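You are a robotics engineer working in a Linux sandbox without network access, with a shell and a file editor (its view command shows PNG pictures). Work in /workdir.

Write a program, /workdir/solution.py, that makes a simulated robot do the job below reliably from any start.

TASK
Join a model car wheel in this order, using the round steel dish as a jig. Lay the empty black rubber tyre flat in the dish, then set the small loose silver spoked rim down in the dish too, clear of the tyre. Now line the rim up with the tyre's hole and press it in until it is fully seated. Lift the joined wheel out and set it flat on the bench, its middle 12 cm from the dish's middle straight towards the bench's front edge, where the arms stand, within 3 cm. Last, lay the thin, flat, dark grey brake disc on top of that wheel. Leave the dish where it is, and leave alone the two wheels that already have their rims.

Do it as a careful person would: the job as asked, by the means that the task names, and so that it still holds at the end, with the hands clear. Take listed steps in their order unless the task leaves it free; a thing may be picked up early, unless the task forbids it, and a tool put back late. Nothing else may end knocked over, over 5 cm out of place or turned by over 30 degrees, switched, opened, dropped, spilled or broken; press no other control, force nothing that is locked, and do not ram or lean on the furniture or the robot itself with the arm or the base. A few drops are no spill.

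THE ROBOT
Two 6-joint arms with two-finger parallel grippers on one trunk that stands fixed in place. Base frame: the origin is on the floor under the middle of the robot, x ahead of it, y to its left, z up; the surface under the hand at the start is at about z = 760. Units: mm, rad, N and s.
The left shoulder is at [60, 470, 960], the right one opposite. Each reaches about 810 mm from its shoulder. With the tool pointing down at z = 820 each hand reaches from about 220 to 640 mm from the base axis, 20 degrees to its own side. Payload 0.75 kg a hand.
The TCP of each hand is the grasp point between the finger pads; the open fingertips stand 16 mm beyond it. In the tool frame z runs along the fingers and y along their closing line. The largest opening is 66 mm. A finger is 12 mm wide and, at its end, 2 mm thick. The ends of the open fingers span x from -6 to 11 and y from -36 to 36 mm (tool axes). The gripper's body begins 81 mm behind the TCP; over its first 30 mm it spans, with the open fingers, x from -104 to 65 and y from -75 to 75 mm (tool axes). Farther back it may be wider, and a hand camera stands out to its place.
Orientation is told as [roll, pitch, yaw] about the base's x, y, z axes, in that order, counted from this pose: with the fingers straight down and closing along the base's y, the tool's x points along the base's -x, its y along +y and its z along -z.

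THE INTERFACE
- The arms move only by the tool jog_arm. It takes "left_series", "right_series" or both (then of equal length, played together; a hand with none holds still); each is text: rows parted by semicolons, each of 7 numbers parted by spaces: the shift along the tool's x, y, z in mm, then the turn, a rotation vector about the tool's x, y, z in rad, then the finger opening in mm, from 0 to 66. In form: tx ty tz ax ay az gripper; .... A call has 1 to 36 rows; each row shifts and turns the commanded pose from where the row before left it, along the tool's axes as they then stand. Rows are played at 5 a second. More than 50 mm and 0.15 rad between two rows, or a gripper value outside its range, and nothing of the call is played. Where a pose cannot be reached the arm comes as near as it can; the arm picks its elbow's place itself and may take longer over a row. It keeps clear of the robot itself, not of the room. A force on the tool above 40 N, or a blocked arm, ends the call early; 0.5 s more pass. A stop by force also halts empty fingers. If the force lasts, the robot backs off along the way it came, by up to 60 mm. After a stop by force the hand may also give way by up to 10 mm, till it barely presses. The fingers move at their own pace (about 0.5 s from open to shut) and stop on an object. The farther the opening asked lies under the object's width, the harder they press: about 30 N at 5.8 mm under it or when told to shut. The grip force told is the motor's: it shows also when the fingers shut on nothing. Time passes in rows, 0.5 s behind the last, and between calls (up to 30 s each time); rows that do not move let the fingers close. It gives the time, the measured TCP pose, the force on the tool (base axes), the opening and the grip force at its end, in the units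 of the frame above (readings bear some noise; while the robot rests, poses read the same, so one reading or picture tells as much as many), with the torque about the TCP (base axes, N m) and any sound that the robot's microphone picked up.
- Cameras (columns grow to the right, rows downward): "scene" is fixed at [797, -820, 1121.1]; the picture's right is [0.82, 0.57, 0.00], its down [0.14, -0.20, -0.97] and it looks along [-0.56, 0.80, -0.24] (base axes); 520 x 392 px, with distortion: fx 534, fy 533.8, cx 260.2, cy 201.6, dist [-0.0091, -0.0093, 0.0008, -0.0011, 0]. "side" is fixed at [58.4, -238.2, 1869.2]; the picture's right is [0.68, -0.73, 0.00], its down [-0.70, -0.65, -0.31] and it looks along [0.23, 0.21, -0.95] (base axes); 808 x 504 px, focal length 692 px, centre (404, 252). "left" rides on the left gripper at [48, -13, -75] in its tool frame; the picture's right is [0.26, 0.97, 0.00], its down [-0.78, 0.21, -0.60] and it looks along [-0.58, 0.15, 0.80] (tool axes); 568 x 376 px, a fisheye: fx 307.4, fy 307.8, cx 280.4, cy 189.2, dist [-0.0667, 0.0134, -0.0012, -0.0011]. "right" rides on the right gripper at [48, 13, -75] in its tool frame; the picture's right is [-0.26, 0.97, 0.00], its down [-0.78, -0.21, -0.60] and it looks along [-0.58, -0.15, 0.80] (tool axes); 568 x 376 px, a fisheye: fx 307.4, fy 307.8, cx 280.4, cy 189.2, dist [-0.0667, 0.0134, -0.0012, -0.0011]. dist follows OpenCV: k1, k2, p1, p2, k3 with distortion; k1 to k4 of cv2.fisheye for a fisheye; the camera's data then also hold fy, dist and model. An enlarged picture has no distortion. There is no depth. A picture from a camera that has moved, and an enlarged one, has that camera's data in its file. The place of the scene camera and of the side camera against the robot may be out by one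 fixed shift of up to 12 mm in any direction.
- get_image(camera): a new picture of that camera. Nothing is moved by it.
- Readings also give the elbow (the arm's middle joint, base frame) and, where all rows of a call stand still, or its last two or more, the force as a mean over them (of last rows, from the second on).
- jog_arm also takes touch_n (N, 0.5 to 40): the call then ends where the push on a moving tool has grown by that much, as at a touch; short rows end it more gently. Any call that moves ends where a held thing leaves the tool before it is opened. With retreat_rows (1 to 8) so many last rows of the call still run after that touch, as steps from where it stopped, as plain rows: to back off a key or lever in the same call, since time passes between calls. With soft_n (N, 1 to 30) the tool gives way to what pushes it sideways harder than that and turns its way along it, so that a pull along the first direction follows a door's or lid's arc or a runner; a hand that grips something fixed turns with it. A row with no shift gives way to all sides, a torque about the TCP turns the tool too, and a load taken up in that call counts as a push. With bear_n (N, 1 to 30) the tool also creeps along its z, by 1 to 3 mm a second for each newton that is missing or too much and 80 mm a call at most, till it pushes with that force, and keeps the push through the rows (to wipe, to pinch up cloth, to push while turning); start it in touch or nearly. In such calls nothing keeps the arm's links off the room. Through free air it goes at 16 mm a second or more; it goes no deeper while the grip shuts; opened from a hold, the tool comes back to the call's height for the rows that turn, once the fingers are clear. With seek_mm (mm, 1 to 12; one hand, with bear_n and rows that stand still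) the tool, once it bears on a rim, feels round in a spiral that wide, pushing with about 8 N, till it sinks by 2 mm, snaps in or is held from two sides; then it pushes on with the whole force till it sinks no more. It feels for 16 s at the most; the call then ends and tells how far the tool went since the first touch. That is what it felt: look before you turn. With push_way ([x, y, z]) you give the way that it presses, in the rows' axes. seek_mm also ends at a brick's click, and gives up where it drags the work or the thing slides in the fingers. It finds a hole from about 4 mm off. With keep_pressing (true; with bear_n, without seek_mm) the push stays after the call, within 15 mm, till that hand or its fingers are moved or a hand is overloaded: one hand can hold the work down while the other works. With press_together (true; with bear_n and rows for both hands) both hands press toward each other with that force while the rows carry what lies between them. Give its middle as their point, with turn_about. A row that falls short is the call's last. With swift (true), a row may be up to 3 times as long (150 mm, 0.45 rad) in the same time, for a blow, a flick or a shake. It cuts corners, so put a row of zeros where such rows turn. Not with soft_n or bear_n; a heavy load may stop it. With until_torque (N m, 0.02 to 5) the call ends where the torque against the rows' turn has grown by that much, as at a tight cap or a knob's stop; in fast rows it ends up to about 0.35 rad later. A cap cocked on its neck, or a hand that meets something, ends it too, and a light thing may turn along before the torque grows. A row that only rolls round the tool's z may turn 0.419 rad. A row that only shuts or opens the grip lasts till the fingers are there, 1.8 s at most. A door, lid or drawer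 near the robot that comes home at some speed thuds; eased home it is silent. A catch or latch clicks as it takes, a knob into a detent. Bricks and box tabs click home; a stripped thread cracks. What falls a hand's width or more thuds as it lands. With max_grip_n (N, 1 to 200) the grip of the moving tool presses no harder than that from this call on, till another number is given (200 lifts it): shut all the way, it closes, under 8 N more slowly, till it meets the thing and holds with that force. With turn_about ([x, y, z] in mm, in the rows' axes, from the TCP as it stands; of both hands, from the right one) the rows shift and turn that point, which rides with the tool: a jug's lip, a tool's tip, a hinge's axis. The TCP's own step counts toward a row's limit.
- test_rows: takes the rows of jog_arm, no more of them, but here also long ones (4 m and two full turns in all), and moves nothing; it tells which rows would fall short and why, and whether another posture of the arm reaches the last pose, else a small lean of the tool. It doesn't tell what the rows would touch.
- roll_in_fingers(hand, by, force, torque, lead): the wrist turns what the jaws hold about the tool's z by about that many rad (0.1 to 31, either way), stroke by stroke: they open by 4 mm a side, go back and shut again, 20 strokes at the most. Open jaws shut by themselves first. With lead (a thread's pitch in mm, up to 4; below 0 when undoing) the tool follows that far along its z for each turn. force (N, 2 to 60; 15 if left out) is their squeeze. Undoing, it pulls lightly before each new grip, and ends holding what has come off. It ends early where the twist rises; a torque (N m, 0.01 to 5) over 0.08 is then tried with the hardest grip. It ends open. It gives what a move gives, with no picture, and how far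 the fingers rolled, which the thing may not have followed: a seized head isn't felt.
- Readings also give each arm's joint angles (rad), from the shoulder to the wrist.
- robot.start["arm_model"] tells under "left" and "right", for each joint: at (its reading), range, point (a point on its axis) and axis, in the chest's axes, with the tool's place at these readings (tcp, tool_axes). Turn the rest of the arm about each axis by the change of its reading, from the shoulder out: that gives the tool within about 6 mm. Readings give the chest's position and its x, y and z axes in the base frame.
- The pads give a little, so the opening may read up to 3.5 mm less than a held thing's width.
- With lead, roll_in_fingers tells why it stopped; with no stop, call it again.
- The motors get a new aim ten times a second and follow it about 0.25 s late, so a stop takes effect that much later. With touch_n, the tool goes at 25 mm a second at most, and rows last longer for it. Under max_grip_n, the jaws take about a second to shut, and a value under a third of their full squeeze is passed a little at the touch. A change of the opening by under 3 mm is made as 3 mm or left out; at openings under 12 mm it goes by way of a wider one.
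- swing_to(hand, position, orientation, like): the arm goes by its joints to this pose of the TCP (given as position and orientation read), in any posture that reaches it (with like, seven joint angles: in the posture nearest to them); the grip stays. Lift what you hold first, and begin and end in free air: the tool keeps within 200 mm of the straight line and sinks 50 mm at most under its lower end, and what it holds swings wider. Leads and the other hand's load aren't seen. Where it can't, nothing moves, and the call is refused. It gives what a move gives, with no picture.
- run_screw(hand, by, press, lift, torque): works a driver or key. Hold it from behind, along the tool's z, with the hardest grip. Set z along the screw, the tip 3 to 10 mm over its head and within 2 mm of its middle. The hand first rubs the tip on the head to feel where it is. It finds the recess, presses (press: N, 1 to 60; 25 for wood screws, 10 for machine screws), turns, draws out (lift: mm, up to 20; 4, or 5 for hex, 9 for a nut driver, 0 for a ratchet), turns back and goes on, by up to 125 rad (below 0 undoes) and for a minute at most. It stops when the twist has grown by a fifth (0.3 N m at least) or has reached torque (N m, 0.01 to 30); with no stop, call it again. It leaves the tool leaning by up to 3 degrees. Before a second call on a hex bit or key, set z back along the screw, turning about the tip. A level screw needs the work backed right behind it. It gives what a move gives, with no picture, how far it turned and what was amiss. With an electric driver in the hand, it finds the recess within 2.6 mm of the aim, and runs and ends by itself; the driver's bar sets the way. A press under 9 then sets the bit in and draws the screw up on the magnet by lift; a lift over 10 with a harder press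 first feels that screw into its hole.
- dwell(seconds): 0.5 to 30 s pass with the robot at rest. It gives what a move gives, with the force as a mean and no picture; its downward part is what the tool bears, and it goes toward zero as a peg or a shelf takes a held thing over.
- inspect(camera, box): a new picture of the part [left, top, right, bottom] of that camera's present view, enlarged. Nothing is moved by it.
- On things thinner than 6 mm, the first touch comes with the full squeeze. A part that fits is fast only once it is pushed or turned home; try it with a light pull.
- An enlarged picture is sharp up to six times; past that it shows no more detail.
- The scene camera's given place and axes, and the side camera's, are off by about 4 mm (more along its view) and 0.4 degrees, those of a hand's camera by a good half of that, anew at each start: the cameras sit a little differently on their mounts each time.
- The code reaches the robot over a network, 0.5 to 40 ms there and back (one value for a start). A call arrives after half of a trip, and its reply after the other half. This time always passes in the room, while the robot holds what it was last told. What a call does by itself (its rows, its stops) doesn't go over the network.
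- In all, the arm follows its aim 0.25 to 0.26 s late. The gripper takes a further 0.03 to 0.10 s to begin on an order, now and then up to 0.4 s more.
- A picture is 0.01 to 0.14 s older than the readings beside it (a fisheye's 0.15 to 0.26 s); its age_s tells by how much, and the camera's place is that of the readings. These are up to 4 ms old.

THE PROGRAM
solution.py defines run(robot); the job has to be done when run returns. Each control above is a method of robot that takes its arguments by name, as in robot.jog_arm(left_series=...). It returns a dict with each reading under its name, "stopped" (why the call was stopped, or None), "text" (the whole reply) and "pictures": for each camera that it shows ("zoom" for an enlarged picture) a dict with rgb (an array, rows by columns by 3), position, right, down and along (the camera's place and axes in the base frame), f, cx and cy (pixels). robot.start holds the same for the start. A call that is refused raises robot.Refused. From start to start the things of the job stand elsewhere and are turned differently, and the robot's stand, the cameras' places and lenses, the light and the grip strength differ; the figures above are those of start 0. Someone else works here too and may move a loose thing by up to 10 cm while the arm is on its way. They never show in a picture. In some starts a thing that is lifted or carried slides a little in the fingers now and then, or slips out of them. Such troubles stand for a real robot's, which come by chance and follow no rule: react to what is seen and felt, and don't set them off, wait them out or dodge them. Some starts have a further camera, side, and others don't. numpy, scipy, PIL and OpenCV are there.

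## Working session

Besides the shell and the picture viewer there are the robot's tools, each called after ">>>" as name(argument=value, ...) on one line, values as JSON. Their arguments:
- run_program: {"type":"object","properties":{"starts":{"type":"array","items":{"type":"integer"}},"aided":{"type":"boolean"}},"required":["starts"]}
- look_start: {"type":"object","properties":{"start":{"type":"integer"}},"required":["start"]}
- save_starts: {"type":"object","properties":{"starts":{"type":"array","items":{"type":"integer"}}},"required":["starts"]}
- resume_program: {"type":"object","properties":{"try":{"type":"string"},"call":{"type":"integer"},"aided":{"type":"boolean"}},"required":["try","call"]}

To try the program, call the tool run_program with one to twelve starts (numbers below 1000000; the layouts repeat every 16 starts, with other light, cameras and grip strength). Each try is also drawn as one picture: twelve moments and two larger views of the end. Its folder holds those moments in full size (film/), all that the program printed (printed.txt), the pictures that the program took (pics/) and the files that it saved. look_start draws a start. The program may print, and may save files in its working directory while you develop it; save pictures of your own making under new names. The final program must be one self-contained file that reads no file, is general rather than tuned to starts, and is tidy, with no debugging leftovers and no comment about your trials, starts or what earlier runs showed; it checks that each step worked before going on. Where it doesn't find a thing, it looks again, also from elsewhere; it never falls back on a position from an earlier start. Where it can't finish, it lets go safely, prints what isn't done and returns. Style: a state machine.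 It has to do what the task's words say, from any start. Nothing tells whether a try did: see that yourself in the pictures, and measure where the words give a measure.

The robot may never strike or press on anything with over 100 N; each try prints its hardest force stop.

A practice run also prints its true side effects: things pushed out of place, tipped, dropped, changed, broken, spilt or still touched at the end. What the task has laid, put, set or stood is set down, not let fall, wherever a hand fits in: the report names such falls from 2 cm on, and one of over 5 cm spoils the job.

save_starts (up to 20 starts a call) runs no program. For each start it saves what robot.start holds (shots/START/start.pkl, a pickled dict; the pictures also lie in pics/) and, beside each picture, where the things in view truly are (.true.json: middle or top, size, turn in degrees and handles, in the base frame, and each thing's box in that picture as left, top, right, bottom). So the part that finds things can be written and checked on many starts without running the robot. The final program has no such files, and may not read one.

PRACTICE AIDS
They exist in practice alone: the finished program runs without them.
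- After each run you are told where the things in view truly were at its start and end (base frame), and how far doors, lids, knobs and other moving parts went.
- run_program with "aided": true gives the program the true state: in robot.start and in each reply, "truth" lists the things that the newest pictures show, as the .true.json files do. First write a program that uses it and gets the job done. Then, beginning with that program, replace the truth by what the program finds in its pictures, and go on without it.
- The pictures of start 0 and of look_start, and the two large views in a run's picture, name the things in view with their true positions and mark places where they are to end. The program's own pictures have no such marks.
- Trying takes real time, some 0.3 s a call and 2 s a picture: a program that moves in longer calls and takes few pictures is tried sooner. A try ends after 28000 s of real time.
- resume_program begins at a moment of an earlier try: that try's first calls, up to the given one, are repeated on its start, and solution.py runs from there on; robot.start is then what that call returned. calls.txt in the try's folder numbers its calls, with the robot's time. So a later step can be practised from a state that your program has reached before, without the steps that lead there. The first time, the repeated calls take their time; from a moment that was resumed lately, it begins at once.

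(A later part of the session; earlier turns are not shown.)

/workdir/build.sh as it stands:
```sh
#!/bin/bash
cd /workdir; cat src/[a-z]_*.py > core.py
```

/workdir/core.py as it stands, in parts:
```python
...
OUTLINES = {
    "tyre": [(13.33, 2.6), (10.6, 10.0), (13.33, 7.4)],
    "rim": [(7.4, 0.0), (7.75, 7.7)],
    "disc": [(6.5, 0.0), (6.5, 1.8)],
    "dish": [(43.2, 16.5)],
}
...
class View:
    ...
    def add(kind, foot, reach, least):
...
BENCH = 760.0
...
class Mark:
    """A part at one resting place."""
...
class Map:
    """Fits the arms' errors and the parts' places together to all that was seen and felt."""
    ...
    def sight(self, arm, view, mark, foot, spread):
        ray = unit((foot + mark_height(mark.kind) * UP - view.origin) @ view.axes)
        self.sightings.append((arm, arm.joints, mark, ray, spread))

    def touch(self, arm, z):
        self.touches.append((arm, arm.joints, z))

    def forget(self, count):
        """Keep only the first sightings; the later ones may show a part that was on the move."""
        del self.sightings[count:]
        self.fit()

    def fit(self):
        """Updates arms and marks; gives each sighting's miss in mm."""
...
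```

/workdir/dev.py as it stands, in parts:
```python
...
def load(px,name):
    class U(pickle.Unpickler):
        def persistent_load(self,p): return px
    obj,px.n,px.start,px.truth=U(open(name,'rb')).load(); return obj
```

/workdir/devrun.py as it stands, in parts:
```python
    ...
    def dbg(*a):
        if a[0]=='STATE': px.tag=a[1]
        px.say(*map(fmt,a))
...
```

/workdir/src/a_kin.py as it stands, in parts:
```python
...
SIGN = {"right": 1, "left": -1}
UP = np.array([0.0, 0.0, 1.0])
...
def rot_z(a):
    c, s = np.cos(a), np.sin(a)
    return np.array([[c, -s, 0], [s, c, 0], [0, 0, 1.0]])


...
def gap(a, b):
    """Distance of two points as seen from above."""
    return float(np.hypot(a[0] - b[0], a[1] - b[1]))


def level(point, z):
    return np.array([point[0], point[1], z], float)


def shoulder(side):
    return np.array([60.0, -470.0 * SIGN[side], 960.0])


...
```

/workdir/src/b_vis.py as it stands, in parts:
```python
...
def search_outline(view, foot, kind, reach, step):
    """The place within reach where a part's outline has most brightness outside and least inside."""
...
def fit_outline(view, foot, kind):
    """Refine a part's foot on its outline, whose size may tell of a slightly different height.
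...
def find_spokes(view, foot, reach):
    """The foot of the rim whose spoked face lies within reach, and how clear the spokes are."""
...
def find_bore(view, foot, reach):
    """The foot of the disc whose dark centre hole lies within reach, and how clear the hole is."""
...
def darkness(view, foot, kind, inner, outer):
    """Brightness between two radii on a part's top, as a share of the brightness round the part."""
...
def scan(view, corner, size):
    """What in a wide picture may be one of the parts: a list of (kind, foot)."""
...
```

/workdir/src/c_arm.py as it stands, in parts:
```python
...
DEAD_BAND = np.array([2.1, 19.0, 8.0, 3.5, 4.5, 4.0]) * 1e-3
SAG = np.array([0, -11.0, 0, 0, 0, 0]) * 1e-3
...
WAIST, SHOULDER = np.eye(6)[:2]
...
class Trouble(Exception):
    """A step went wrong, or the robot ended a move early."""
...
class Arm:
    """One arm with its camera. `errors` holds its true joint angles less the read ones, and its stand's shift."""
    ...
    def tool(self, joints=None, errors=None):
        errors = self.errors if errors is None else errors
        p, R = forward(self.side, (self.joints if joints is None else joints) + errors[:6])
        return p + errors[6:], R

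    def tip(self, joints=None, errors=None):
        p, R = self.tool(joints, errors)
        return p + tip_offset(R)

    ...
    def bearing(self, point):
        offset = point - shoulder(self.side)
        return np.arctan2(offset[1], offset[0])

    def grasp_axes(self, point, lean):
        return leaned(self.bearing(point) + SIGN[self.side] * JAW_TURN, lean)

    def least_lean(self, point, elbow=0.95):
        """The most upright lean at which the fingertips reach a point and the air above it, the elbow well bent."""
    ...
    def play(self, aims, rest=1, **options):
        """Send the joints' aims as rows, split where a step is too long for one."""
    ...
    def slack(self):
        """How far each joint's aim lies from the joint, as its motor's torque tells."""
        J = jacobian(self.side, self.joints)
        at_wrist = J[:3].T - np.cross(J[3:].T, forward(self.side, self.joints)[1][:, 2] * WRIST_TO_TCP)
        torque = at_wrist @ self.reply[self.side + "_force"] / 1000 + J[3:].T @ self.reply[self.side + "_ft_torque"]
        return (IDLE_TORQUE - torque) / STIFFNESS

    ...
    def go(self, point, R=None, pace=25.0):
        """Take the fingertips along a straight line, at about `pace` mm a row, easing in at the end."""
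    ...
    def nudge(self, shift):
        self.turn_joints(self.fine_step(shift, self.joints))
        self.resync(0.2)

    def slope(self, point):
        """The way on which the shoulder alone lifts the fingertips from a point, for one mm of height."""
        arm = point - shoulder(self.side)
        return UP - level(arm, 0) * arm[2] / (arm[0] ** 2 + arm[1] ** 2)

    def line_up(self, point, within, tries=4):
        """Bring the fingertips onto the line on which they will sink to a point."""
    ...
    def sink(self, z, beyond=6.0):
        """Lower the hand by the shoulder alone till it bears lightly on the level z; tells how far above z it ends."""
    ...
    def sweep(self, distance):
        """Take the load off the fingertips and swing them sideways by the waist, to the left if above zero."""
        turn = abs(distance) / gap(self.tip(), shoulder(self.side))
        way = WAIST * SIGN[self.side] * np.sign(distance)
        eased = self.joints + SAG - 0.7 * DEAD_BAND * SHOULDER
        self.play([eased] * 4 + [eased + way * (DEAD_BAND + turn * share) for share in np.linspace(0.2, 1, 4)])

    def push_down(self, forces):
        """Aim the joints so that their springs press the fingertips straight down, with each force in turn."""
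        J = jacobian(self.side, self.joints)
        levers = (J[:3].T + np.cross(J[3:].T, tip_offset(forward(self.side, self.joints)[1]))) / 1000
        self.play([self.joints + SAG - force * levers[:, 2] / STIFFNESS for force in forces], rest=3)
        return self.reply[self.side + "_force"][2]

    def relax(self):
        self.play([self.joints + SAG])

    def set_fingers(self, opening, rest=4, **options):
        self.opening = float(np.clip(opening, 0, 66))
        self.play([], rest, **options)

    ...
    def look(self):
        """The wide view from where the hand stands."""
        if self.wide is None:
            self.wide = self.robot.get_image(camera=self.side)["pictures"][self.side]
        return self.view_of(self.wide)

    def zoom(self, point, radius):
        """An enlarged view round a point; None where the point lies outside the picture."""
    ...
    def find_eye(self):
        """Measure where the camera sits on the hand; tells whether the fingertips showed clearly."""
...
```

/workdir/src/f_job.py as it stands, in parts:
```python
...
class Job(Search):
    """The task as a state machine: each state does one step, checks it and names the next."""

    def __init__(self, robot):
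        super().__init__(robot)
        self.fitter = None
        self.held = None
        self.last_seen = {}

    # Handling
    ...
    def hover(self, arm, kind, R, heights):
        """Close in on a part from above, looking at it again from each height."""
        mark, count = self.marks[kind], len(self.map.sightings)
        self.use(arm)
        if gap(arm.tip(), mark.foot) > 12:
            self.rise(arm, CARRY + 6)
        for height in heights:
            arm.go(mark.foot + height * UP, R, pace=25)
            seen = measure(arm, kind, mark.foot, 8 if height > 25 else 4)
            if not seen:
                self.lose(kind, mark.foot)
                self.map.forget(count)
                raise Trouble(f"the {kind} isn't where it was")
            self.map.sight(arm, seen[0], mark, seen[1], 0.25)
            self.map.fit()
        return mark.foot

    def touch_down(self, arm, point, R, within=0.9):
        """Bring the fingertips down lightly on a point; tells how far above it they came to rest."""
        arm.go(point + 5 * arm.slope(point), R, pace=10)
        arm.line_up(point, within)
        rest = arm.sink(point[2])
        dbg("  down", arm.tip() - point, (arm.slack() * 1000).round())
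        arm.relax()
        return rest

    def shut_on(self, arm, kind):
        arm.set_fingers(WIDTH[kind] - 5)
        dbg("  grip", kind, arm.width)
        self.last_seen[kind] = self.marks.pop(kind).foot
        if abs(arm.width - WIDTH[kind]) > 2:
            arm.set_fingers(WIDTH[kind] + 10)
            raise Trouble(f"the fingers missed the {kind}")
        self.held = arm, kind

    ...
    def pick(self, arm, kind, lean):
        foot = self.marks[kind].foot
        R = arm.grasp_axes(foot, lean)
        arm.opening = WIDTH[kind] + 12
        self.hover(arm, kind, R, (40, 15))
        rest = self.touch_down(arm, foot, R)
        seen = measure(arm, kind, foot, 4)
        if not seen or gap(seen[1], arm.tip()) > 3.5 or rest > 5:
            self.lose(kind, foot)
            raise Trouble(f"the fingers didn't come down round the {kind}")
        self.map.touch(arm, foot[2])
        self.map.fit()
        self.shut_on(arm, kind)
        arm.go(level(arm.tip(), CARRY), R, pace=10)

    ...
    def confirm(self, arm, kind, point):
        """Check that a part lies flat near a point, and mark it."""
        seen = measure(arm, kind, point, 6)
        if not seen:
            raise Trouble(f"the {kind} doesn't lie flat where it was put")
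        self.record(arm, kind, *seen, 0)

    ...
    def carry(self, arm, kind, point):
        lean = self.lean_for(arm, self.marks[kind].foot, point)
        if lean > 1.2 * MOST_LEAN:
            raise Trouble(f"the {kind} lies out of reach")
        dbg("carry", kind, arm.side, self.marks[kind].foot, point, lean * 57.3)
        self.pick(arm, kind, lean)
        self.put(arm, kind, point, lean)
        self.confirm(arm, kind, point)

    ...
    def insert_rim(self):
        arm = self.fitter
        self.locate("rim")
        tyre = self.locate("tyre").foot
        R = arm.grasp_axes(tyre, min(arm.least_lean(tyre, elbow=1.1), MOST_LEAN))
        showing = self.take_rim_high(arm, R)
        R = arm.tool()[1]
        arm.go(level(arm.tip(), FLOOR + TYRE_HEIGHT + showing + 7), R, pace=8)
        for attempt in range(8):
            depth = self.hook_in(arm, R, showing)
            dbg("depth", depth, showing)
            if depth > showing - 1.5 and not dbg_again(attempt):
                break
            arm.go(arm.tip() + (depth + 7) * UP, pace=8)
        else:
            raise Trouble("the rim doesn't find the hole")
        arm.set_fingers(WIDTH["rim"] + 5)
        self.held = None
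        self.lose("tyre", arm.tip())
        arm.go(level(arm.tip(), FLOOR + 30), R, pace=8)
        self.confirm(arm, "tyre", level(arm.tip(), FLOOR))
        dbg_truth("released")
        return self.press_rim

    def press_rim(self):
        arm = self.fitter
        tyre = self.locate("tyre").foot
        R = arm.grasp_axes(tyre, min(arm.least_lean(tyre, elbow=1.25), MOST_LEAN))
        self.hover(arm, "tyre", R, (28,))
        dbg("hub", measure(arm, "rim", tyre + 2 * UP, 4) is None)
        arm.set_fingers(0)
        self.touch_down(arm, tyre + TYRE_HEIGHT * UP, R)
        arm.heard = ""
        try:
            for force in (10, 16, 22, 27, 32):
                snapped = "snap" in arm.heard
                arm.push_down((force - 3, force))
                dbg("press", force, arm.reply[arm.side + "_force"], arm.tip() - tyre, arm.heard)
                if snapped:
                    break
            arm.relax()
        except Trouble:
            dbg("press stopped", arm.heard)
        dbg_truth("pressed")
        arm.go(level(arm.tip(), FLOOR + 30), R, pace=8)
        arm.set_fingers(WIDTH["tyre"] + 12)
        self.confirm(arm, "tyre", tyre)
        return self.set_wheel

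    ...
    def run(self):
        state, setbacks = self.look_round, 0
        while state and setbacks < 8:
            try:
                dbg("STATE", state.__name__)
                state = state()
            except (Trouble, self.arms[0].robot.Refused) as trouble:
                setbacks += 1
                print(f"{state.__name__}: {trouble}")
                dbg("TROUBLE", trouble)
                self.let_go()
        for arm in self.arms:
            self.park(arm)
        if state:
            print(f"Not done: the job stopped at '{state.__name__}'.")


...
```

```bash
cd /workdir && cat > src/e_find.py <<'E'


# -------------------------------------------------------------------- search

FLOOR = BENCH + 3.7
FLOOR_RADIUS = 28.5
TYRE_HEIGHT = 10.0
AREA = np.array([195.0, -350.0, BENCH]), (415, 700)

# Places for the left hand; the right one takes their mirror images.
PARKING = np.array([330.0, 350.0, 900.0])
LOOKOUTS = np.array([[380, 170, 880], [540, 130, 890], [510, 70, 880], [400, 100, 890], [330, -30, 880.0]])
MORE_LOOKOUTS = np.array([[440, 260, 860], [260, 110, 860], [370, 50, 840], [470, 90, 830], [300, 270, 870.0]])
LOOKOUT_LEAN = 0.5


def measure(arm, kind, guess, reach, clarity=0.33):
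    """Look closely for a part that lies flat within reach of a guess; gives the view and its foot, or None."""
    view = arm.look() if kind == "dish" else arm.zoom(guess + 5 * UP, OUTLINES[kind][0][0] + reach + 5)
    if view is None:
        return None
    if kind == "rim":
        foot, spokes = find_spokes(view, guess, reach)
        dbg("   measure rim", foot - guess, spokes)
        found = spokes > clarity
    elif kind == "disc" and guess[2] > FLOOR + 2:
        foot, bore = find_bore(view, guess, reach)
        dbg("   measure bore", foot - guess, bore)
        found = bore > 0.55
    else:
        foot, fits, in_sight = fit_outline(view, search_outline(view, guess, kind, reach, 0.7), kind)
        dbg("   measure", kind, foot - guess, fits, in_sight)
        found = fits > max(0.18, 0.6 * in_sight)
    return (view, foot) if found and gap(foot, guess) < 1.5 * reach else None


def has_spokes(view, foot):
    return find_spokes(view, foot, 2)[1] > 0.33


class Search:
    """Knows where the parts lie, and looks for those that are missing."""

    def __init__(self, robot):
        self.arms = [Arm(robot, "left"), Arm(robot, "right")]
        self.map = Map(self.arms)
        self.marks, self.last_seen = {}, {}
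        self.parked, self.eye_known = set(), set()
        self.looks = dict.fromkeys(self.arms, 0)

    def other(self, arm):
        return self.arms[arm is self.arms[0]]

    def own_side(self, arm, point):
        return point * [1, -SIGN[arm.side], 1]

    def rise(self, arm, z=BENCH + 45):
        if arm.tip()[2] < z - 8:
            arm.go(level(arm.tip(), z), pace=10)

    def park(self, arm):
        if arm not in self.parked:
            self.rise(arm)
            point = self.own_side(arm, PARKING)
            arm.go(point, arm.grasp_axes(point, 0), pace=40)
            self.parked.add(arm)

    def use(self, arm):
        self.park(self.other(arm))
        self.parked.discard(arm)

    def near(self, kind, point, distance):
        return kind in self.marks and gap(point, self.marks[kind].foot) < distance

    def ground(self, point):
        """A point dropped onto what lies under it: the dish's floor or the bench."""
        return level(point, FLOOR if self.near("dish", point, FLOOR_RADIUS + 5) else BENCH)

    def record(self, arm, kind, view, foot, gate=0, spread=0.3):
        """Add a sighting to a part's mark; outside the gate the part has been moved and gets a new mark."""
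        if not self.near(kind, foot, gate):
            self.marks[kind] = Mark(kind, foot)
        self.map.sight(arm, view, self.marks[kind], foot, spread)

    def lose(self, kind, where):
        self.marks.pop(kind, None)
        self.last_seen[kind] = where

    def is_ours(self, kind, view, foot):
        """Tells the empty tyre, the bare rim and the disc from each other and from a finished wheel."""
        if kind == "rim":
            return darkness(view, foot - 2 * UP, "tyre", 10.5, 12.5) > 0.3
        if kind == "disc" or kind == "tyre" and kind not in self.last_seen:
            return not has_spokes(view, foot)
        return True

    def guesses(self, kind, found, gate):
        """Where to look closely for a part, each place with its reach."""
        places = [(foot if kind == "dish" else self.ground(foot), 6) for k, foot in found if k == kind]
        if kind in self.marks:
            return [place for place in places if self.near(kind, place[0], gate)]
        if kind != "dish" and kind in self.last_seen and self.near("dish", self.last_seen[kind], 90):
            places.append((level(self.marks["dish"].foot, FLOOR), FLOOR_RADIUS - OUTLINES[kind][0][0] + 2))
        if kind == "disc" and kind in self.last_seen and self.near("tyre", self.last_seen[kind], 30):
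            places.append((self.marks["tyre"].foot + TYRE_HEIGHT * UP, 9))
        return places

    def look_from(self, arm, point, kinds):
        """Take a hand to a lookout and mark which of these kinds of part its camera sees."""
        self.use(arm)
        self.rise(arm)
        arm.opening = 66.0 if arm in self.eye_known else 40.0
        arm.go(point, arm.grasp_axes(point, max(LOOKOUT_LEAN, arm.least_lean(point, 0.8))), pace=40)
        if arm not in self.eye_known:
            if arm.find_eye():
                self.eye_known.add(arm)
            arm.set_fingers(66)
        gate = 60 if self.looks[arm] < len(LOOKOUTS) else 15
        self.looks[arm] += 1
        found = scan(arm.look(), *AREA)
        dbg("look", arm.side, point, arm in self.eye_known, [(k, f[:2].round()) for k, f in found])
        for kind in kinds:
            for guess, reach in self.guesses(kind, found, gate):
                seen = measure(arm, kind, guess, reach)
                if seen and self.is_ours(kind, *seen):
                    self.record(arm, kind, *seen, gate, 0.4)
                    break
        if self.map.sightings:
            self.map.fit()

    def survey(self):
        for arm in self.arms:
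            for point in LOOKOUTS:
                self.look_from(arm, self.own_side(arm, point), ("dish", "tyre", "rim", "disc"))

    def locate(self, kind):
        """A part's foot; if it has no mark, look round the place where it was last, then everywhere."""
        lookouts = [(arm, self.own_side(arm, p)) for arm in self.arms for p in np.vstack([MORE_LOOKOUTS, LOOKOUTS])]
        if kind in self.last_seen:
            lookouts.sort(key=lambda at: gap(at[1], self.last_seen[kind]) + 60 * (at[0] in self.parked))
        for arm, point in lookouts:
            if kind not in self.marks:
                self.look_from(arm, point, [kind])
        if kind not in self.marks:
            raise Trouble(f"the {kind} is nowhere to be seen")
        return self.marks[kind].foot
E
cat > src/f_hands.py <<'E'


# ------------------------------------------------------------------ handling

WIDTH = {"tyre": 25.6, "rim": 14.1, "disc": 12.5}
CARRY = BENCH + 28
MOST_LEAN = np.radians(33)

# A held part: where it was taken from, the hand's lean then, and how far it hangs below the fingertips.
Load = namedtuple("Load", "arm kind origin lean showing")


class Hands(Search):
    """Picks parts up and sets them down, checking each stage."""

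    def __init__(self, robot):
        super().__init__(robot)
        self.load = None

    def hover(self, arm, kind, R, heights):
        """Close in on a part from above, looking at it again from each height; gives its foot."""
        mark, count = self.marks[kind], len(self.map.sightings)
        self.use(arm)
        if gap(arm.tip(), mark.foot) > 12:
            self.rise(arm, CARRY + 6)
        for height in heights:
            arm.go(mark.foot + height * UP, R)
            seen = measure(arm, kind, mark.foot, 8 if height > 25 else 4)
            if not seen:
                self.lose(kind, mark.foot)
                self.map.forget(count)
                raise Trouble(f"the {kind} isn't where it was")
            self.map.sight(arm, seen[0], mark, seen[1], 0.25)
            self.map.fit()
        return mark.foot

    def check_dish(self, arm):
        """With the hand over the dish, take note of where the dish is now."""
        if self.near("dish", arm.tip(), 40):
            dish = self.marks["dish"].foot
            seen = measure(arm, "dish", dish, 10)
            if not seen:
                self.lose("dish", dish)
                raise Trouble("the dish isn't where it was")
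            self.record(arm, "dish", *seen, gate=2, spread=0.5)

    def touch_down(self, arm, point, R):
        """Bring the fingertips down lightly on a point; tells how far above it they came to rest."""
        arm.go(point + 5 * arm.slope(point), R, pace=10)
        arm.line_up(point, 0.9)
        rest = arm.sink(point[2], 5)
        dbg("  down", arm.tip() - point, (arm.slack() * 1000).round())
        return rest

    def straddle(self, arm, kind, R):
        """Lower the open fingers round a part till they rest on what it lies on; gives its foot."""
        room = 12 if self.marks[kind].foot[2] == BENCH else 9 if self.marks[kind].foot[2] == FLOOR else 6
        arm.opening = WIDTH[kind] + room
        foot = self.hover(arm, kind, R, (40, 15))
        rest = self.touch_down(arm, foot, R)
        if rest < -3.5:
            rest = arm.sink(foot[2] - 4, 5)
        if rest < 3:
            self.map.touch(arm, foot[2])
            self.map.fit()
        arm.relax()
        seen = measure(arm, kind, foot, 4, clarity=0.25)
        if not seen or gap(seen[1], arm.tip()) > 3.5 or rest > 5:
            self.lose(kind, foot)
            raise Trouble(f"the fingers didn't come down round the {kind}")
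        return seen[1]

    def grip(self, arm, kind, foot, lean, leeway=2.0):
        arm.set_fingers(WIDTH[kind] - 5)
        dbg("  grip", kind, arm.width)
        self.lose(kind, foot)
        if abs(arm.width - WIDTH[kind]) > leeway:
            arm.set_fingers(max(arm.width, WIDTH[kind]) + 7)
            raise Trouble(f"the fingers missed the {kind}")
        self.load = Load(arm, kind, foot, lean, max(arm.tip()[2] - foot[2], 0))

    def holding(self):
        return self.load is not None and self.load.arm.width > WIDTH[self.load.kind] - 3

    def hanging(self):
        """The way from the fingertips to the held part's foot, as the camera sees it."""
        arm, kind = self.load[:2]
        if not self.holding():
            raise Trouble(f"the {kind} has slipped out of the fingers")
        guess = arm.tip() - self.load.showing * UP
        seen = measure(arm, kind, guess, 3.5, clarity=0.2)
        return (seen[1] if seen else guess) - arm.tip()

    def pick(self, arm, kind, lean):
        R = arm.grasp_axes(self.marks[kind].foot, lean)
        self.grip(arm, kind, self.straddle(arm, kind, R), lean)
        arm.go(level(arm.tip(), CARRY), R, pace=10)

    def carry_over(self, point):
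        arm, z = self.load.arm, CARRY + self.load.showing
        self.rise(arm, z + 4)
        arm.go(level(point, z), arm.grasp_axes(point, self.load.lean), pace=20)

    def put(self, point):
        """Lower the held part till its foot rests on a point, let go and lift the fingers off it."""
        arm, kind = self.load[:2]
        R = arm.grasp_axes(point, self.load.lean)
        if self.touch_down(arm, point - self.hanging(), R) < -3.5:
            arm.sink(point[2] - 4, 5)
        arm.relax()
        self.last_seen[kind], self.load = point, None
        arm.set_fingers(arm.width + 7)
        arm.go(level(arm.tip(), BENCH + 40), R, pace=10)

    def confirm(self, arm, kind, point):
        """Check that a part lies flat near a point, and mark it."""
        seen = measure(arm, kind, point, 6)
        if not seen:
            raise Trouble(f"the {kind} doesn't lie flat where it was put")
        self.record(arm, kind, *seen)

    def lean_for(self, arm, *points):
        return max(arm.least_lean(point) for point in points)

    def carry(self, arm, kind, place):
        """Move a part to where `place()` says, which is asked anew as the picture of things improves."""
        lean = self.lean_for(arm, self.locate(kind), place())
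        if lean > 1.2 * MOST_LEAN:
            raise Trouble(f"the {kind} lies out of reach")
        dbg("carry", kind, arm.side, self.marks[kind].foot, place(), lean * 57.3)
        self.pick(arm, kind, lean)
        self.check_dish(arm)
        self.carry_over(place())
        self.check_dish(arm)
        point = place()
        self.put(point)
        self.confirm(arm, kind, point)

    def set_aside(self, kind, keep_free=()):
        """Move a part to a place in front of the dish that both hands reach and no other part is near."""
        foot, dish = self.locate(kind), self.locate("dish")
        taken = [mark.foot for k, mark in self.marks.items() if k != kind] + list(keep_free)
        spots = [np.array([dish[0] - ahead, y, BENCH]) for ahead in (105, 140, 175) for y in range(-60, 61, 30)]
        spot = max(spots, key=lambda s: min(70, *(gap(s, point) for point in taken)) - 0.1 * abs(s[1]))
        self.carry(min(self.arms, key=lambda arm: self.lean_for(arm, foot, spot)), kind, lambda: spot)

    def bring(self, arm, kind, place):
        """Carry a part with this hand; the other one first moves it nearer if need be."""
        if arm.least_lean(self.locate(kind)) > MOST_LEAN:
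            self.set_aside(kind)
        self.carry(arm, kind, place)

    def let_go(self):
        """After trouble: put back what is still held, and lift the fingers clear."""
        if self.load:
            self.last_seen[self.load.kind] = self.load.arm.tip()
        if self.holding():
            self.carry_over(self.load.origin)
            self.put(self.load.origin)
        self.load = None
        for arm in self.arms:
            self.rise(arm)
E
git mv 2>/dev/null; rm src/f_job.py; cat > src/g_job.py <<'E'


# ----------------------------------------------------------------------- job

TYRE_FROM_MIDDLE = 12.0
RIM_FROM_TYRE = 26.5
GOAL_FROM_DISH = np.array([-120.0, 0.0, 0.0])
RIM_SHOWING = 5.2
RIM_TILT = np.radians(10)
PRESS_FORCES = (10, 16, 22, 27, 32)
MOST_SETBACKS = 14


class Job(Hands):
    """The task as a state machine: each state does one step, checks it and names the next."""

    def __init__(self, robot):
        super().__init__(robot)
        self.robot = robot
        self.fitter = None
        self.presses = 0
        self.joined = False

    # The tyre lies on the dish's far side as the fitting hand points, and the rim on its near side.

    def ahead(self):
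        return self.fitter.grasp_axes(self.locate("dish"), 0)[:, 0]

    def tyre_place(self):
        return level(self.locate("dish"), FLOOR) + TYRE_FROM_MIDDLE * self.ahead()

    def rim_place(self):
        return self.locate("tyre") - RIM_FROM_TYRE * self.ahead()

    def goal(self):
        return self.locate("dish") + GOAL_FROM_DISH

    def jig_lean(self, elbow):
        return min(self.fitter.least_lean(self.locate("tyre"), elbow), MOST_LEAN)

    def hub_offset(self, arm):
        """How far the rim's spoked face lies from the middle of the tyre under the hand."""
        tyre = self.marks["tyre"].foot
        hub = measure(arm, "rim", tyre + 1.5 * UP, 4)
        return gap(hub[1], tyre) if hub else np.inf

    def grip_rim_high(self, lean):
        """Grip the rim by its upper part; gives the height at which the fingertips felt the dish's floor."""
        arm = self.fitter
        foot = self.straddle(arm, "rim", arm.grasp_axes(self.locate("tyre"), lean))
        floor = arm.tip()[2]
        point = level(foot, floor + RIM_SHOWING)
        for _ in range(15):
            dbg("  settle", point - arm.tip())
            if abs(point[2] - arm.tip()[2]) < 0.8 and gap(point, arm.tip()) < 1.3:
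                break
            arm.nudge(point - arm.tip())
        self.grip(arm, "rim", foot, lean)
        return floor

    def hook_in(self, R):
        """Dip the tilted rim's low edge into the hole, draw the tyre along by it till the two are centred,
        then set the rim upright and lower it till the fingertips rest on the tyre."""
        arm, tyre = self.fitter, self.locate("tyre")
        arm.go(tyre + (TYRE_HEIGHT + self.load.showing + 7) * UP, R, pace=8)
        hanging = self.hanging()
        self.lose("tyre", tyre)
        self.confirm(arm, "tyre", tyre)
        hole = self.marks["tyre"].foot + TYRE_HEIGHT * UP
        left = rot_z(arm.bearing(hole))[:, 1]
        way = np.sign((self.locate("dish") - hole) @ left)
        tilt = Rotation.from_rotvec(np.cross(UP, way * left) * RIM_TILT).as_matrix()
        point = hole - 1.7 * way * left - tilt @ hanging
        dbg("hook", way, self.load.showing, hanging)
        arm.go(point + 5 * arm.slope(point), tilt @ R, pace=10)
        arm.line_up(point, 0.6)
        arm.sink(point[2] - 1, 4)
        for _ in range(2):
            arm.sweep(4.5 * way)
            if arm.sink(point[2] - 3, 4) < 0:
                break
        upright = arm.tip() + tilt @ hanging - hanging
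        arm.go(upright - 3 * arm.slope(upright), R, pace=10)
        arm.sink(hole[2] - 1, 4)
        self.marks["tyre"] = Mark("tyre", level(arm.tip() + hanging, FLOOR))

    # States

    def look_round(self):
        self.survey()
        dish, tyre, rim, disc = (self.locate(kind) for kind in ("dish", "tyre", "rim", "disc"))
        dbg("survey", dish, tyre, rim, disc, [(a.errors[:6] * 57.3, a.errors[6:]) for a in self.arms])

        def strain(arm):
            far_side = dish + TYRE_FROM_MIDDLE * arm.grasp_axes(dish, 0)[:, 0]
            return max(arm.least_lean(far_side, elbow=1.1), min(self.lean_for(arm, tyre, rim), MOST_LEAN))

        self.fitter = min(self.arms, key=strain)
        return self.lay_tyre

    def lay_tyre(self):
        if gap(self.locate("tyre"), self.tyre_place()) > 5:
            self.bring(self.fitter, "tyre", self.tyre_place)
        if not self.near("dish", self.locate("tyre"), FLOOR_RADIUS - 11):
            raise Trouble("the tyre isn't on the dish's floor")
        return self.set_rim

    def set_rim(self):
        if gap(self.locate("rim"), self.rim_place()) > 3:
            self.bring(self.fitter, "rim", self.rim_place)
        if self.near("tyre", self.locate("rim"), RIM_FROM_TYRE - 3.5):
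            raise Trouble("the rim isn't clear of the tyre")
        dbg_truth("set")
        return self.insert_rim

    def insert_rim(self):
        arm = self.fitter
        floor = self.grip_rim_high(self.jig_lean(elbow=1.1))
        R = arm.tool()[1]
        arm.heard = ""
        for _ in range(5):
            arm.go(level(arm.tip(), FLOOR + TYRE_HEIGHT + self.load.showing + 7), R, pace=8)
            self.hook_in(R)
            dbg("height", arm.tip()[2] - floor)
            if arm.tip()[2] < floor + TYRE_HEIGHT + 0.7:
                arm.relax()
                self.load = None
                arm.set_fingers(WIDTH["rim"] + 5)
                self.rise(arm, FLOOR + 30)
                dbg_truth("released")
                return self.inspect_jig
        raise Trouble("the rim doesn't find the hole")

    def inspect_jig(self):
        """See how far the work in the dish has got."""
        arm, tyre = self.fitter, self.locate("tyre")
        if tyre[2] < FLOOR:
            return self.lay_tyre
        self.marks["tyre"] = Mark("tyre", tyre)
        arm.opening = WIDTH["tyre"] + 12
        tyre = self.hover(arm, "tyre", arm.grasp_axes(tyre, self.jig_lean(elbow=1.25)), (30,))
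        if self.hub_offset(arm) < 1.5:
            return self.press_rim
        view = arm.look()
        filled = darkness(view, tyre, "tyre", 0, 6) > 1.3 * darkness(view, tyre, "tyre", 10, 12)
        return self.free_rim if filled else self.lay_tyre

    def free_rim(self):
        """Lift out a rim that sits askew in the tyre's mouth and set it down beside the tyre again."""
        arm, tyre, lean = self.fitter, self.locate("tyre"), self.jig_lean(elbow=1.1)
        point = tyre + (TYRE_HEIGHT + 2) * UP
        arm.opening = WIDTH["rim"] + 14
        arm.go(point + 2 * UP, arm.grasp_axes(tyre, lean), pace=8)
        for _ in range(8):
            if np.linalg.norm(point - arm.tip()) > 1.3:
                arm.nudge(point - arm.tip())
        self.grip(arm, "rim", level(self.rim_place(), point[2] - 4), lean, leeway=3.5)
        self.load = self.load._replace(origin=self.rim_place())
        self.let_go()
        return self.inspect_jig

    def press_rim(self):
        arm, tyre = self.fitter, self.locate("tyre")
        arm.set_fingers(0)
        if self.touch_down(arm, tyre + TYRE_HEIGHT * UP, None) > 3.5:
            self.rise(arm, FLOOR + 30)
            return self.free_rim
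        self.presses += 1
        try:
            for force in PRESS_FORCES:
                snapped = "snap" in arm.heard
                arm.push_down((force - 3, force + 2 * (self.presses - 1)))
                dbg("press", force, arm.reply[arm.side + "_force"], arm.tip() - tyre, arm.heard)
                if snapped:
                    break
        except Trouble:
            dbg("press stopped", arm.heard)
            pass
        arm.relax()
        self.rise(arm, FLOOR + 30)
        dbg_truth("pressed")
        self.joined = "snap" in arm.heard or self.presses > 3
        self.marks["tyre"] = Mark("tyre", level(arm.tip(), FLOOR))
        return self.set_wheel if self.joined else self.inspect_jig

    def set_wheel(self):
        if gap(self.locate("tyre"), self.goal()) > 12:
            if self.near("disc", self.goal(), 38):
                self.set_aside("disc", [self.goal()])
            self.bring(self.fitter, "tyre", self.goal)
            if self.hub_offset(self.fitter) > 1.5 and not self.near("disc", self.locate("tyre"), 10):
                self.joined = False
                raise Trouble("the rim didn't come along with the tyre")
        dbg_truth("wheel")
        return self.lay_disc

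    def lay_disc(self):
        disc, wheel = self.locate("disc"), self.locate("tyre")
        if gap(disc, wheel) > 3:
            arm = min(self.arms, key=lambda a: (self.lean_for(a, disc, wheel), gap(disc, shoulder(a.side))))
            lean = self.lean_for(arm, disc, wheel)
            if lean > MOST_LEAN:
                self.set_aside("disc")
                return self.lay_disc
            self.pick(arm, "disc", lean)
            top = self.hover(arm, "tyre", arm.grasp_axes(wheel, lean), (CARRY - BENCH,)) + TYRE_HEIGHT * UP
            self.put(top)
            self.confirm(arm, "disc", top)
        dbg_truth("disc")
        return self.check_all

    def check_all(self):
        """Look at the wheel, the disc and the dish as they lie now."""
        arm = next(arm for arm in self.arms if arm not in self.parked)
        wheel, dish = self.locate("tyre"), self.locate("dish")
        arm.opening = 50.0
        self.marks["tyre"] = Mark("tyre", wheel)
        wheel = self.hover(arm, "tyre", arm.grasp_axes(wheel, max(arm.least_lean(wheel), 0.4)), (40,))
        self.lose("disc", wheel)
        self.confirm(arm, "disc", wheel + TYRE_HEIGHT * UP)
        self.lose("dish", dish)
        dbg("final", self.marks["disc"].foot - wheel, wheel - self.goal())
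        if gap(wheel, self.goal()) > 20 or not self.near("disc", wheel, 4):
            raise Trouble("the wheel or the disc lies off its place")
        return None

    def recover(self, state):
        """Let go, and name the state that takes the job up again."""
        try:
            self.let_go()
        except (Trouble, self.robot.Refused) as trouble:
            print(f"Letting go: {trouble}")
        if self.joined:
            return self.set_wheel
        return state if state in (self.look_round, self.lay_tyre) else self.inspect_jig

    def run(self):
        state, setbacks = self.look_round, 0
        while state and setbacks < MOST_SETBACKS:
            try:
                dbg("STATE", state.__name__)
                state = state()
            except (Trouble, self.robot.Refused) as trouble:
                print(f"{state.__name__}: {trouble}")
                dbg("TROUBLE", trouble)
                dbg_truth("trouble")
                setbacks += 1
                state = self.recover(state)
        for arm in self.arms:
            self.park(arm)
        print(f"Not done: the job stopped at '{state.__name__}'." if state else "Done.")


def run(robot):
    Job(robot).run()
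E
sed -i '1i from collections import namedtuple\n' src/a_kin.py
python3 - <<'E'
s=open('/workdir/src/c_arm.py').read()
s=s.replace('''    def relax(self):
        self.play([self.joints + SAG])
''','''    def relax(self):
        """Take the load off the fingertips without lifting them."""
        self.play([self.joints + SAG - 0.35 * DEAD_BAND * SHOULDER], rest=2)
''')
open('/workdir/src/c_arm.py','w').write(s)
E
./build.sh; python3 -c "import core"; cat > solution.py <<'E'
import sys; sys.path.insert(0,'/workdir')
import devrun
def run(robot): devrun.go(robot)
E
cat > summ.py <<'E'
import sys,glob,re,pickle
for d in sorted(glob.glob('runs/%s_start*'%sys.argv[1]),key=lambda s:int(s.split('start')[1])):
    L=open(d+'/log.txt').read().split('\n'); f=lambda k:[l for l in L if k in l]
    T=f('truth'); last=re.sub(r'\.0\b','',T[-1].split('truth')[1]) if T else ''
    print('==',d.split('start')[1],'fitter',(f('carry rim') or ['? ? ? ?'])[-1].split()[3],'h',[l.split()[-1] for l in f('] height')],'press',[l.split()[2]+('s' if 'snap' in l else '') for l in f('] press')],last,re.sub(r'^\[\d+\] ','',(f('] final') or [''])[-1]))
    for i,l in enumerate(L):
        if 'TROUBLE' in l: print('    ',l[:90].replace('stopped in row ','row '),'|',[x for x in L[:i] if 'STATE' in x][-1].split()[-1])
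E
```

```text
(no output)
```

>>> run_program(starts=[0,2,3,5,7,13], aided=true)

```text
start 0: the program ran to its end; ended at 230 s after 171 calls; force stops 0; side effects: none; picture: runs/017_start0/film.png
truly, at the start (base frame, mm): front model tyre middle [421.0, 143.0, 765.0], turned 175.0 degrees; steel parts dish middle [478.0, -18.0, 768.0], turned -90.0 degrees; front silver model wheel middle [390.0, 100.0, 764.0], turned -90.0 degrees; bench front strip top [315.0, 50.0, 760.0], turned -90.0 degrees; grey brake disc middle [325.0, -181.0, 762.0], turned 89.0 degrees; steel tweezers middle [456.0, -250.0, 764.0], turned -90.0 degrees; tweezers leaf middle [451.0, -250.0, 763.0], turned to -0.0 degrees (shut 0.0, open 4.0); red cabin tub middle [506.0, 102.0, 771.0], turned -70.0 degrees; black chassis pan middle [667.0, -105.0, 770.0], turned -90.0 degrees; small clear bag middle [630.0, 38.0, 763.0]; red headlamp cover pair middle [658.0, 25.0, 761.0], turned -99.0 degrees; instruction sheet middle [704.0, -237.0, 760.0], its own corners [[576.0, -146.0, 760.0], [575.0, -328.0, 760.0], [832.0, -329.0, 760.0], [833.0, -147.0, 760.0]], 100% lying open; kit box lid middle [595.0, -432.0, 780.0], turned 0.0 degrees; model engine middle [718.0, -107.0, 774.0], turned -90.0 degrees; toothpick middle [687.0, 30.0, 766.0], turned -171.0 degrees; red dashboard middle [693.0, 16.0, 769.0], turned -169.0 degrees
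truly, at the end (base frame, mm): front model tyre middle [354.0, -13.0, 765.0], turned 158.0 degrees; steel parts dish middle [475.0, -13.0, 768.0], turned -90.0 degrees; front silver model wheel middle [354.0, -13.0, 765.0], turned -96.0 degrees; bench front strip top [315.0, 50.0, 760.0], turned -90.0 degrees; grey brake disc middle [355.0, -14.0, 771.0], turned 100.0 degrees; tweezers leaf middle [451.0, -250.0, 763.0], turned to -0.0 degrees (shut 0.0, open 4.0); steel tweezers middle [456.0, -250.0, 764.0], turned -90.0 degrees; grey sanding stick middle [465.0, 450.0, 762.0], turned -86.0 degrees; kit box lid middle [595.0, -432.0, 780.0], turned 0.0 degrees; red cabin tub middle [506.0, 102.0, 771.0], turned -70.0 degrees; red car seat middle [625.0, 251.0, 771.0], turned -150.0 degrees; left-hand red intake duct middle [647.0, 215.0, 765.0], turned -52.0 degrees; clear window piece middle [438.0, -689.0, 767.0], turned -170.0 degrees; steel paint stirrer middle [532.0, 628.0, 761.0], turned 0.0 degrees; open kit box middle [385.0, -715.0, 784.0], turned 180.0 degrees; right-hand red intake duct middle [691.0, 251.0, 766.0], turned -64.0 degrees
truly, parts that move: tweezers leaf turns from 0 (shut) to 4 (open) degrees: -0 at the start, -0 to -0 on the way, -0 at the end
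Done.

start 2: the program ran to its end; ended at 243 s after 193 calls; force stops 0; side effects: none; picture: runs/017_start2/film.png
truly, at the start (base frame, mm): front model tyre middle [378.0, -34.0, 765.0], turned -149.0 degrees; steel parts dish middle [486.0, -30.0, 768.0], turned -90.0 degrees; front silver model wheel middle [390.0, 100.0, 764.0], turned -90.0 degrees; bench front strip top [315.0, 50.0, 760.0], turned -90.0 degrees; grey brake disc middle [386.0, -180.0, 762.0], turned 62.0 degrees; tweezers leaf middle [452.0, -250.0, 763.0], turned to -0.0 degrees (shut 0.0, open 4.0); steel tweezers middle [456.0, -250.0, 764.0], turned -90.0 degrees; red cabin tub middle [506.0, 103.0, 771.0], turned -70.0 degrees; kit box lid middle [595.0, -432.0, 780.0], turned 0.0 degrees; instruction sheet middle [704.0, -237.0, 760.0], its own corners [[576.0, -146.0, 760.0], [575.0, -328.0, 760.0], [832.0, -328.0, 760.0], [833.0, -147.0, 760.0]], 100% lying open; black chassis pan middle [667.0, -105.0, 770.0], turned -90.0 degrees; model engine middle [718.0, -107.0, 774.0], turned -90.0 degrees; small clear bag middle [630.0, 38.0, 763.0]; red car seat middle [625.0, 251.0, 771.0], turned -150.0 degrees; silver exhaust silencer middle [753.0, -116.0, 766.0], turned -90.0 degrees; red headlamp cover pair middle [658.0, 26.0, 761.0], turned -99.0 degrees
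truly, at the end (base frame, mm): front model tyre middle [364.0, -31.0, 765.0], turned -143.0 degrees; steel parts dish middle [483.0, -32.0, 768.0], turned -89.0 degrees; front silver model wheel middle [364.0, -31.0, 765.0], turned -95.0 degrees; bench front strip top [315.0, 50.0, 760.0], turned -90.0 degrees; grey brake disc middle [364.0, -31.0, 771.0], turned 69.0 degrees; tweezers leaf middle [452.0, -250.0, 763.0], turned to -0.0 degrees (shut 0.0, open 4.0); steel tweezers middle [456.0, -250.0, 764.0], turned -90.0 degrees; grey sanding stick middle [465.0, 450.0, 762.0], turned -86.0 degrees; kit box lid middle [595.0, -432.0, 780.0], turned 0.0 degrees; red cabin tub middle [506.0, 103.0, 771.0], turned -70.0 degrees; red car seat middle [625.0, 251.0, 771.0], turned -150.0 degrees; steel paint stirrer middle [531.0, 628.0, 761.0], turned 0.0 degrees; left-hand red intake duct middle [647.0, 215.0, 765.0], turned -52.0 degrees; clear window piece middle [438.0, -689.0, 767.0], turned -170.0 degrees; blue decal card middle [675.0, 425.0, 760.0], turned -90.0 degrees; race number decal middle [681.0, 411.0, 761.0], turned -90.0 degrees
truly, parts that move: tweezers leaf turns from 0 (shut) to 4 (open) degrees: -0 at the start, -0 to -0 on the way, -0 at the end
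Done.

start 3: the program ran to its end; ended at 221 s after 171 calls; force stops 0; side effects: none; picture: runs/017_start3/film.png
truly, at the start (base frame, mm): front model tyre middle [397.0, 60.0, 765.0], turned -180.0 degrees; steel parts dish middle [482.0, -41.0, 768.0], turned -90.0 degrees; front silver model wheel middle [390.0, 100.0, 764.0], turned -90.0 degrees; bench front strip top [315.0, 50.0, 760.0], turned -90.0 degrees; grey brake disc middle [346.0, -178.0, 762.0], turned -23.0 degrees; red cabin tub middle [506.0, 103.0, 771.0], turned -70.0 degrees; steel tweezers middle [456.0, -250.0, 764.0], turned -90.0 degrees; tweezers leaf middle [452.0, -250.0, 763.0], turned to -0.0 degrees (shut 0.0, open 4.0); red car seat middle [625.0, 251.0, 771.0], turned -150.0 degrees; small clear bag middle [630.0, 38.0, 763.0]; left-hand red intake duct middle [647.0, 215.0, 765.0], turned -52.0 degrees; red headlamp cover pair middle [658.0, 26.0, 761.0], turned -99.0 degrees; grey sanding stick middle [465.0, 450.0, 762.0], turned -86.0 degrees; toothpick middle [698.0, 86.0, 761.0], turned -100.0 degrees; toothpick middle [687.0, 30.0, 766.0], turned -171.0 degrees; right-hand red intake duct middle [691.0, 251.0, 766.0], turned -64.0 degrees
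truly, at the end (base frame, mm): front model tyre middle [358.0, -43.0, 765.0], turned 177.0 degrees; steel parts dish middle [476.0, -45.0, 768.0], turned -90.0 degrees; front silver model wheel middle [358.0, -43.0, 765.0], turned -100.0 degrees; bench front strip top [315.0, 50.0, 760.0], turned -90.0 degrees; grey brake disc middle [359.0, -42.0, 771.0], turned -14.0 degrees; tweezers leaf middle [452.0, -250.0, 763.0], turned to -0.0 degrees (shut 0.0, open 4.0); steel tweezers middle [456.0, -250.0, 764.0], turned -90.0 degrees; grey sanding stick middle [465.0, 450.0, 762.0], turned -86.0 degrees; kit box lid middle [595.0, -432.0, 780.0], turned 0.0 degrees; red cabin tub middle [506.0, 103.0, 771.0], turned -70.0 degrees; red car seat middle [625.0, 251.0, 771.0], turned -150.0 degrees; left-hand red intake duct middle [647.0, 215.0, 765.0], turned -52.0 degrees; steel paint stirrer middle [531.0, 628.0, 761.0], turned 0.0 degrees; clear window piece middle [438.0, -689.0, 767.0], turned -170.0 degrees; blue decal card middle [675.0, 425.0, 760.0], turned -90.0 degrees; race number decal middle [681.0, 411.0, 761.0], turned -90.0 degrees
truly, parts that move: tweezers leaf turns from 0 (shut) to 4 (open) degrees: -0 at the start, -0 to -0 on the way, -0 at the end
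Done.

start 5: the program ran to its end; ended at 266 s after 189 calls; force stops 0; side effects: none; picture: runs/017_start5/film.png
truly, at the start (base frame, mm): front model tyre middle [352.0, 95.0, 765.0], turned 88.0 degrees; steel parts dish middle [475.0, 29.0, 768.0], turned -90.0 degrees; front silver model wheel middle [390.0, 200.0, 764.0], turned -90.0 degrees; bench front strip top [315.0, 150.0, 760.0], turned -90.0 degrees; grey brake disc middle [411.0, -92.0, 762.0], turned -162.0 degrees; red cabin tub middle [506.0, 203.0, 771.0], turned -70.0 degrees; steel tweezers middle [456.0, -150.0, 764.0], turned -90.0 degrees; tweezers leaf middle [452.0, -150.0, 763.0], turned to -0.0 degrees (shut 0.0, open 4.0); small clear bag middle [630.0, 138.0, 763.0]; red car seat middle [625.0, 351.0, 771.0], turned -150.0 degrees; red headlamp cover pair middle [658.0, 126.0, 761.0], turned -99.0 degrees; left-hand red intake duct middle [647.0, 315.0, 765.0], turned -52.0 degrees; toothpick middle [698.0, 186.0, 761.0], turned -100.0 degrees; red dashboard middle [693.0, 116.0, 769.0], turned -169.0 degrees; black chassis pan middle [667.0, -5.0, 770.0], turned -90.0 degrees; black rear subframe middle [727.0, 141.0, 762.0], turned -110.0 degrees
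truly, at the end (base frame, mm): front model tyre middle [355.0, 31.0, 765.0], turned 80.0 degrees; steel parts dish middle [474.0, 31.0, 768.0], turned -90.0 degrees; front silver model wheel middle [355.0, 31.0, 765.0], turned -108.0 degrees; bench front strip top [315.0, 150.0, 760.0], turned -90.0 degrees; grey brake disc middle [355.0, 31.0, 771.0], turned -162.0 degrees; red cabin tub middle [506.0, 203.0, 771.0], turned -70.0 degrees; tweezers leaf middle [452.0, -150.0, 763.0], turned to -0.0 degrees (shut 0.0, open 4.0); grey sanding stick middle [465.0, 550.0, 762.0], turned -86.0 degrees; steel tweezers middle [456.0, -150.0, 764.0], turned -90.0 degrees; kit box lid middle [595.0, -332.0, 780.0], turned 0.0 degrees; clear window piece middle [438.0, -589.0, 767.0], turned -170.0 degrees; open kit box middle [385.0, -615.0, 784.0], turned -180.0 degrees; red car seat middle [625.0, 351.0, 771.0], turned -150.0 degrees; red body shell middle [345.0, -660.0, 782.0], turned -92.0 degrees; rear model tyre middle [413.0, -637.0, 767.0], turned -90.0 degrees; left-hand red intake duct middle [647.0, 315.0, 765.0], turned -52.0 degrees
truly, parts that move: tweezers leaf turns from 0 (shut) to 4 (open) degrees: -0 at the start, -0 to -0 on the way, -0 at the end
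lay_disc: the disc isn't where it was
lay_disc: the disc isn't where it was
Done.

start 7: the program ran to its end; ended at 289 s after 217 calls; force stops 0; side effects: none; picture: runs/017_start7/film.png
truly, at the start (base frame, mm): front model tyre middle [348.0, 143.0, 765.0], turned -136.0 degrees; steel parts dish middle [476.0, -78.0, 768.0], turned -90.0 degrees; front silver model wheel middle [390.0, 100.0, 764.0], turned -90.0 degrees; bench front strip top [315.0, 50.0, 760.0], turned -90.0 degrees; grey brake disc middle [386.0, -187.0, 762.0], turned -76.0 degrees; steel tweezers middle [456.0, -250.0, 764.0], turned -90.0 degrees; tweezers leaf middle [451.0, -250.0, 763.0], turned to -0.0 degrees (shut 0.0, open 4.0); red cabin tub middle [506.0, 102.0, 771.0], turned -70.0 degrees; black chassis pan middle [667.0, -105.0, 770.0], turned -90.0 degrees; kit box lid middle [595.0, -432.0, 780.0], turned 0.0 degrees; instruction sheet middle [704.0, -237.0, 760.0], its own corners [[576.0, -146.0, 760.0], [575.0, -328.0, 760.0], [832.0, -329.0, 760.0], [833.0, -147.0, 760.0]], 100% lying open; small clear bag middle [630.0, 38.0, 763.0]; model engine middle [718.0, -107.0, 774.0], turned -90.0 degrees; red headlamp cover pair middle [658.0, 25.0, 761.0], turned -99.0 degrees; red car seat middle [625.0, 251.0, 771.0], turned -150.0 degrees; toothpick middle [687.0, 30.0, 766.0], turned -171.0 degrees
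truly, at the end (base frame, mm): front model tyre middle [359.0, -81.0, 765.0], turned -147.0 degrees; steel parts dish middle [478.0, -82.0, 768.0], turned -92.0 degrees; front silver model wheel middle [359.0, -81.0, 765.0], turned -104.0 degrees; bench front strip top [315.0, 50.0, 760.0], turned -90.0 degrees; grey brake disc middle [360.0, -81.0, 771.0], turned -64.0 degrees; tweezers leaf middle [451.0, -250.0, 763.0], turned to -0.0 degrees (shut 0.0, open 4.0); steel tweezers middle [456.0, -250.0, 764.0], turned -90.0 degrees; grey sanding stick middle [465.0, 450.0, 762.0], turned -86.0 degrees; kit box lid middle [595.0, -432.0, 780.0], turned 0.0 degrees; red cabin tub middle [506.0, 102.0, 771.0], turned -70.0 degrees; red car seat middle [625.0, 251.0, 771.0], turned -150.0 degrees; clear window piece middle [438.0, -689.0, 767.0], turned -170.0 degrees; left-hand red intake duct middle [647.0, 215.0, 765.0], turned -52.0 degrees; steel paint stirrer middle [532.0, 628.0, 761.0], turned 0.0 degrees; open kit box middle [385.0, -715.0, 784.0], turned 180.0 degrees; blue decal card middle [675.0, 425.0, 760.0], turned -90.0 degrees
truly, parts that move: tweezers leaf turns from 0 (shut) to 4 (open) degrees: -0 at the start, -0 to -0 on the way, -0 at the end
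lay_tyre: the tyre isn't where it was
Done.

start 13: the program ran to its end; ended at 266 s after 193 calls; force stops 0; side effects: none; picture: runs/017_start13/film.png
truly, at the start (base frame, mm): front model tyre middle [359.0, -5.0, 765.0], turned -35.0 degrees; steel parts dish middle [481.0, -21.0, 768.0], turned -90.0 degrees; front silver model wheel middle [390.0, 150.0, 764.0], turned -90.0 degrees; bench front strip top [315.0, 100.0, 760.0], turned -90.0 degrees; grey brake disc middle [380.0, 35.0, 762.0], turned 164.0 degrees; red cabin tub middle [506.0, 152.0, 771.0], turned -70.0 degrees; steel tweezers middle [456.0, -200.0, 764.0], turned -90.0 degrees; tweezers leaf middle [451.0, -200.0, 763.0], turned to -0.0 degrees (shut 0.0, open 4.0); red car seat middle [625.0, 301.0, 771.0], turned -150.0 degrees; left-hand red intake duct middle [647.0, 265.0, 765.0], turned -52.0 degrees; small clear bag middle [630.0, 88.0, 763.0]; grey sanding stick middle [465.0, 500.0, 762.0], turned -86.0 degrees; red headlamp cover pair middle [658.0, 75.0, 761.0], turned -99.0 degrees; right-hand red intake duct middle [691.0, 301.0, 766.0], turned -64.0 degrees; black chassis pan middle [667.0, -55.0, 770.0], turned -90.0 degrees; red roof panel middle [706.0, 285.0, 761.0], turned -90.0 degrees
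truly, at the end (base frame, mm): front model tyre middle [358.0, -22.0, 765.0], turned -34.0 degrees; steel parts dish middle [478.0, -23.0, 768.0], turned -90.0 degrees; front silver model wheel middle [358.0, -22.0, 765.0], turned -105.0 degrees; bench front strip top [315.0, 100.0, 760.0], turned -90.0 degrees; grey brake disc middle [358.0, -23.0, 771.0], turned 163.0 degrees; tweezers leaf middle [451.0, -200.0, 763.0], turned to -0.0 degrees (shut 0.0, open 4.0); grey sanding stick middle [465.0, 500.0, 762.0], turned -86.0 degrees; steel tweezers middle [456.0, -200.0, 764.0], turned -90.0 degrees; kit box lid middle [595.0, -382.0, 780.0], turned 0.0 degrees; red cabin tub middle [506.0, 152.0, 771.0], turned -70.0 degrees; red car seat middle [625.0, 301.0, 771.0], turned -150.0 degrees; clear window piece middle [438.0, -639.0, 767.0], turned -170.0 degrees; open kit box middle [385.0, -665.0, 784.0], turned 180.0 degrees; left-hand red intake duct middle [647.0, 265.0, 765.0], turned -52.0 degrees; red body shell middle [345.0, -711.0, 782.0], turned -92.0 degrees; rear silver model wheel middle [413.0, -687.0, 767.0], turned -90.0 degrees
truly, parts that move: tweezers leaf turns from 0 (shut) to 4 (open) degrees: -0 at the start, -0 to -0 on the way, -0 at the end
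Done.
```

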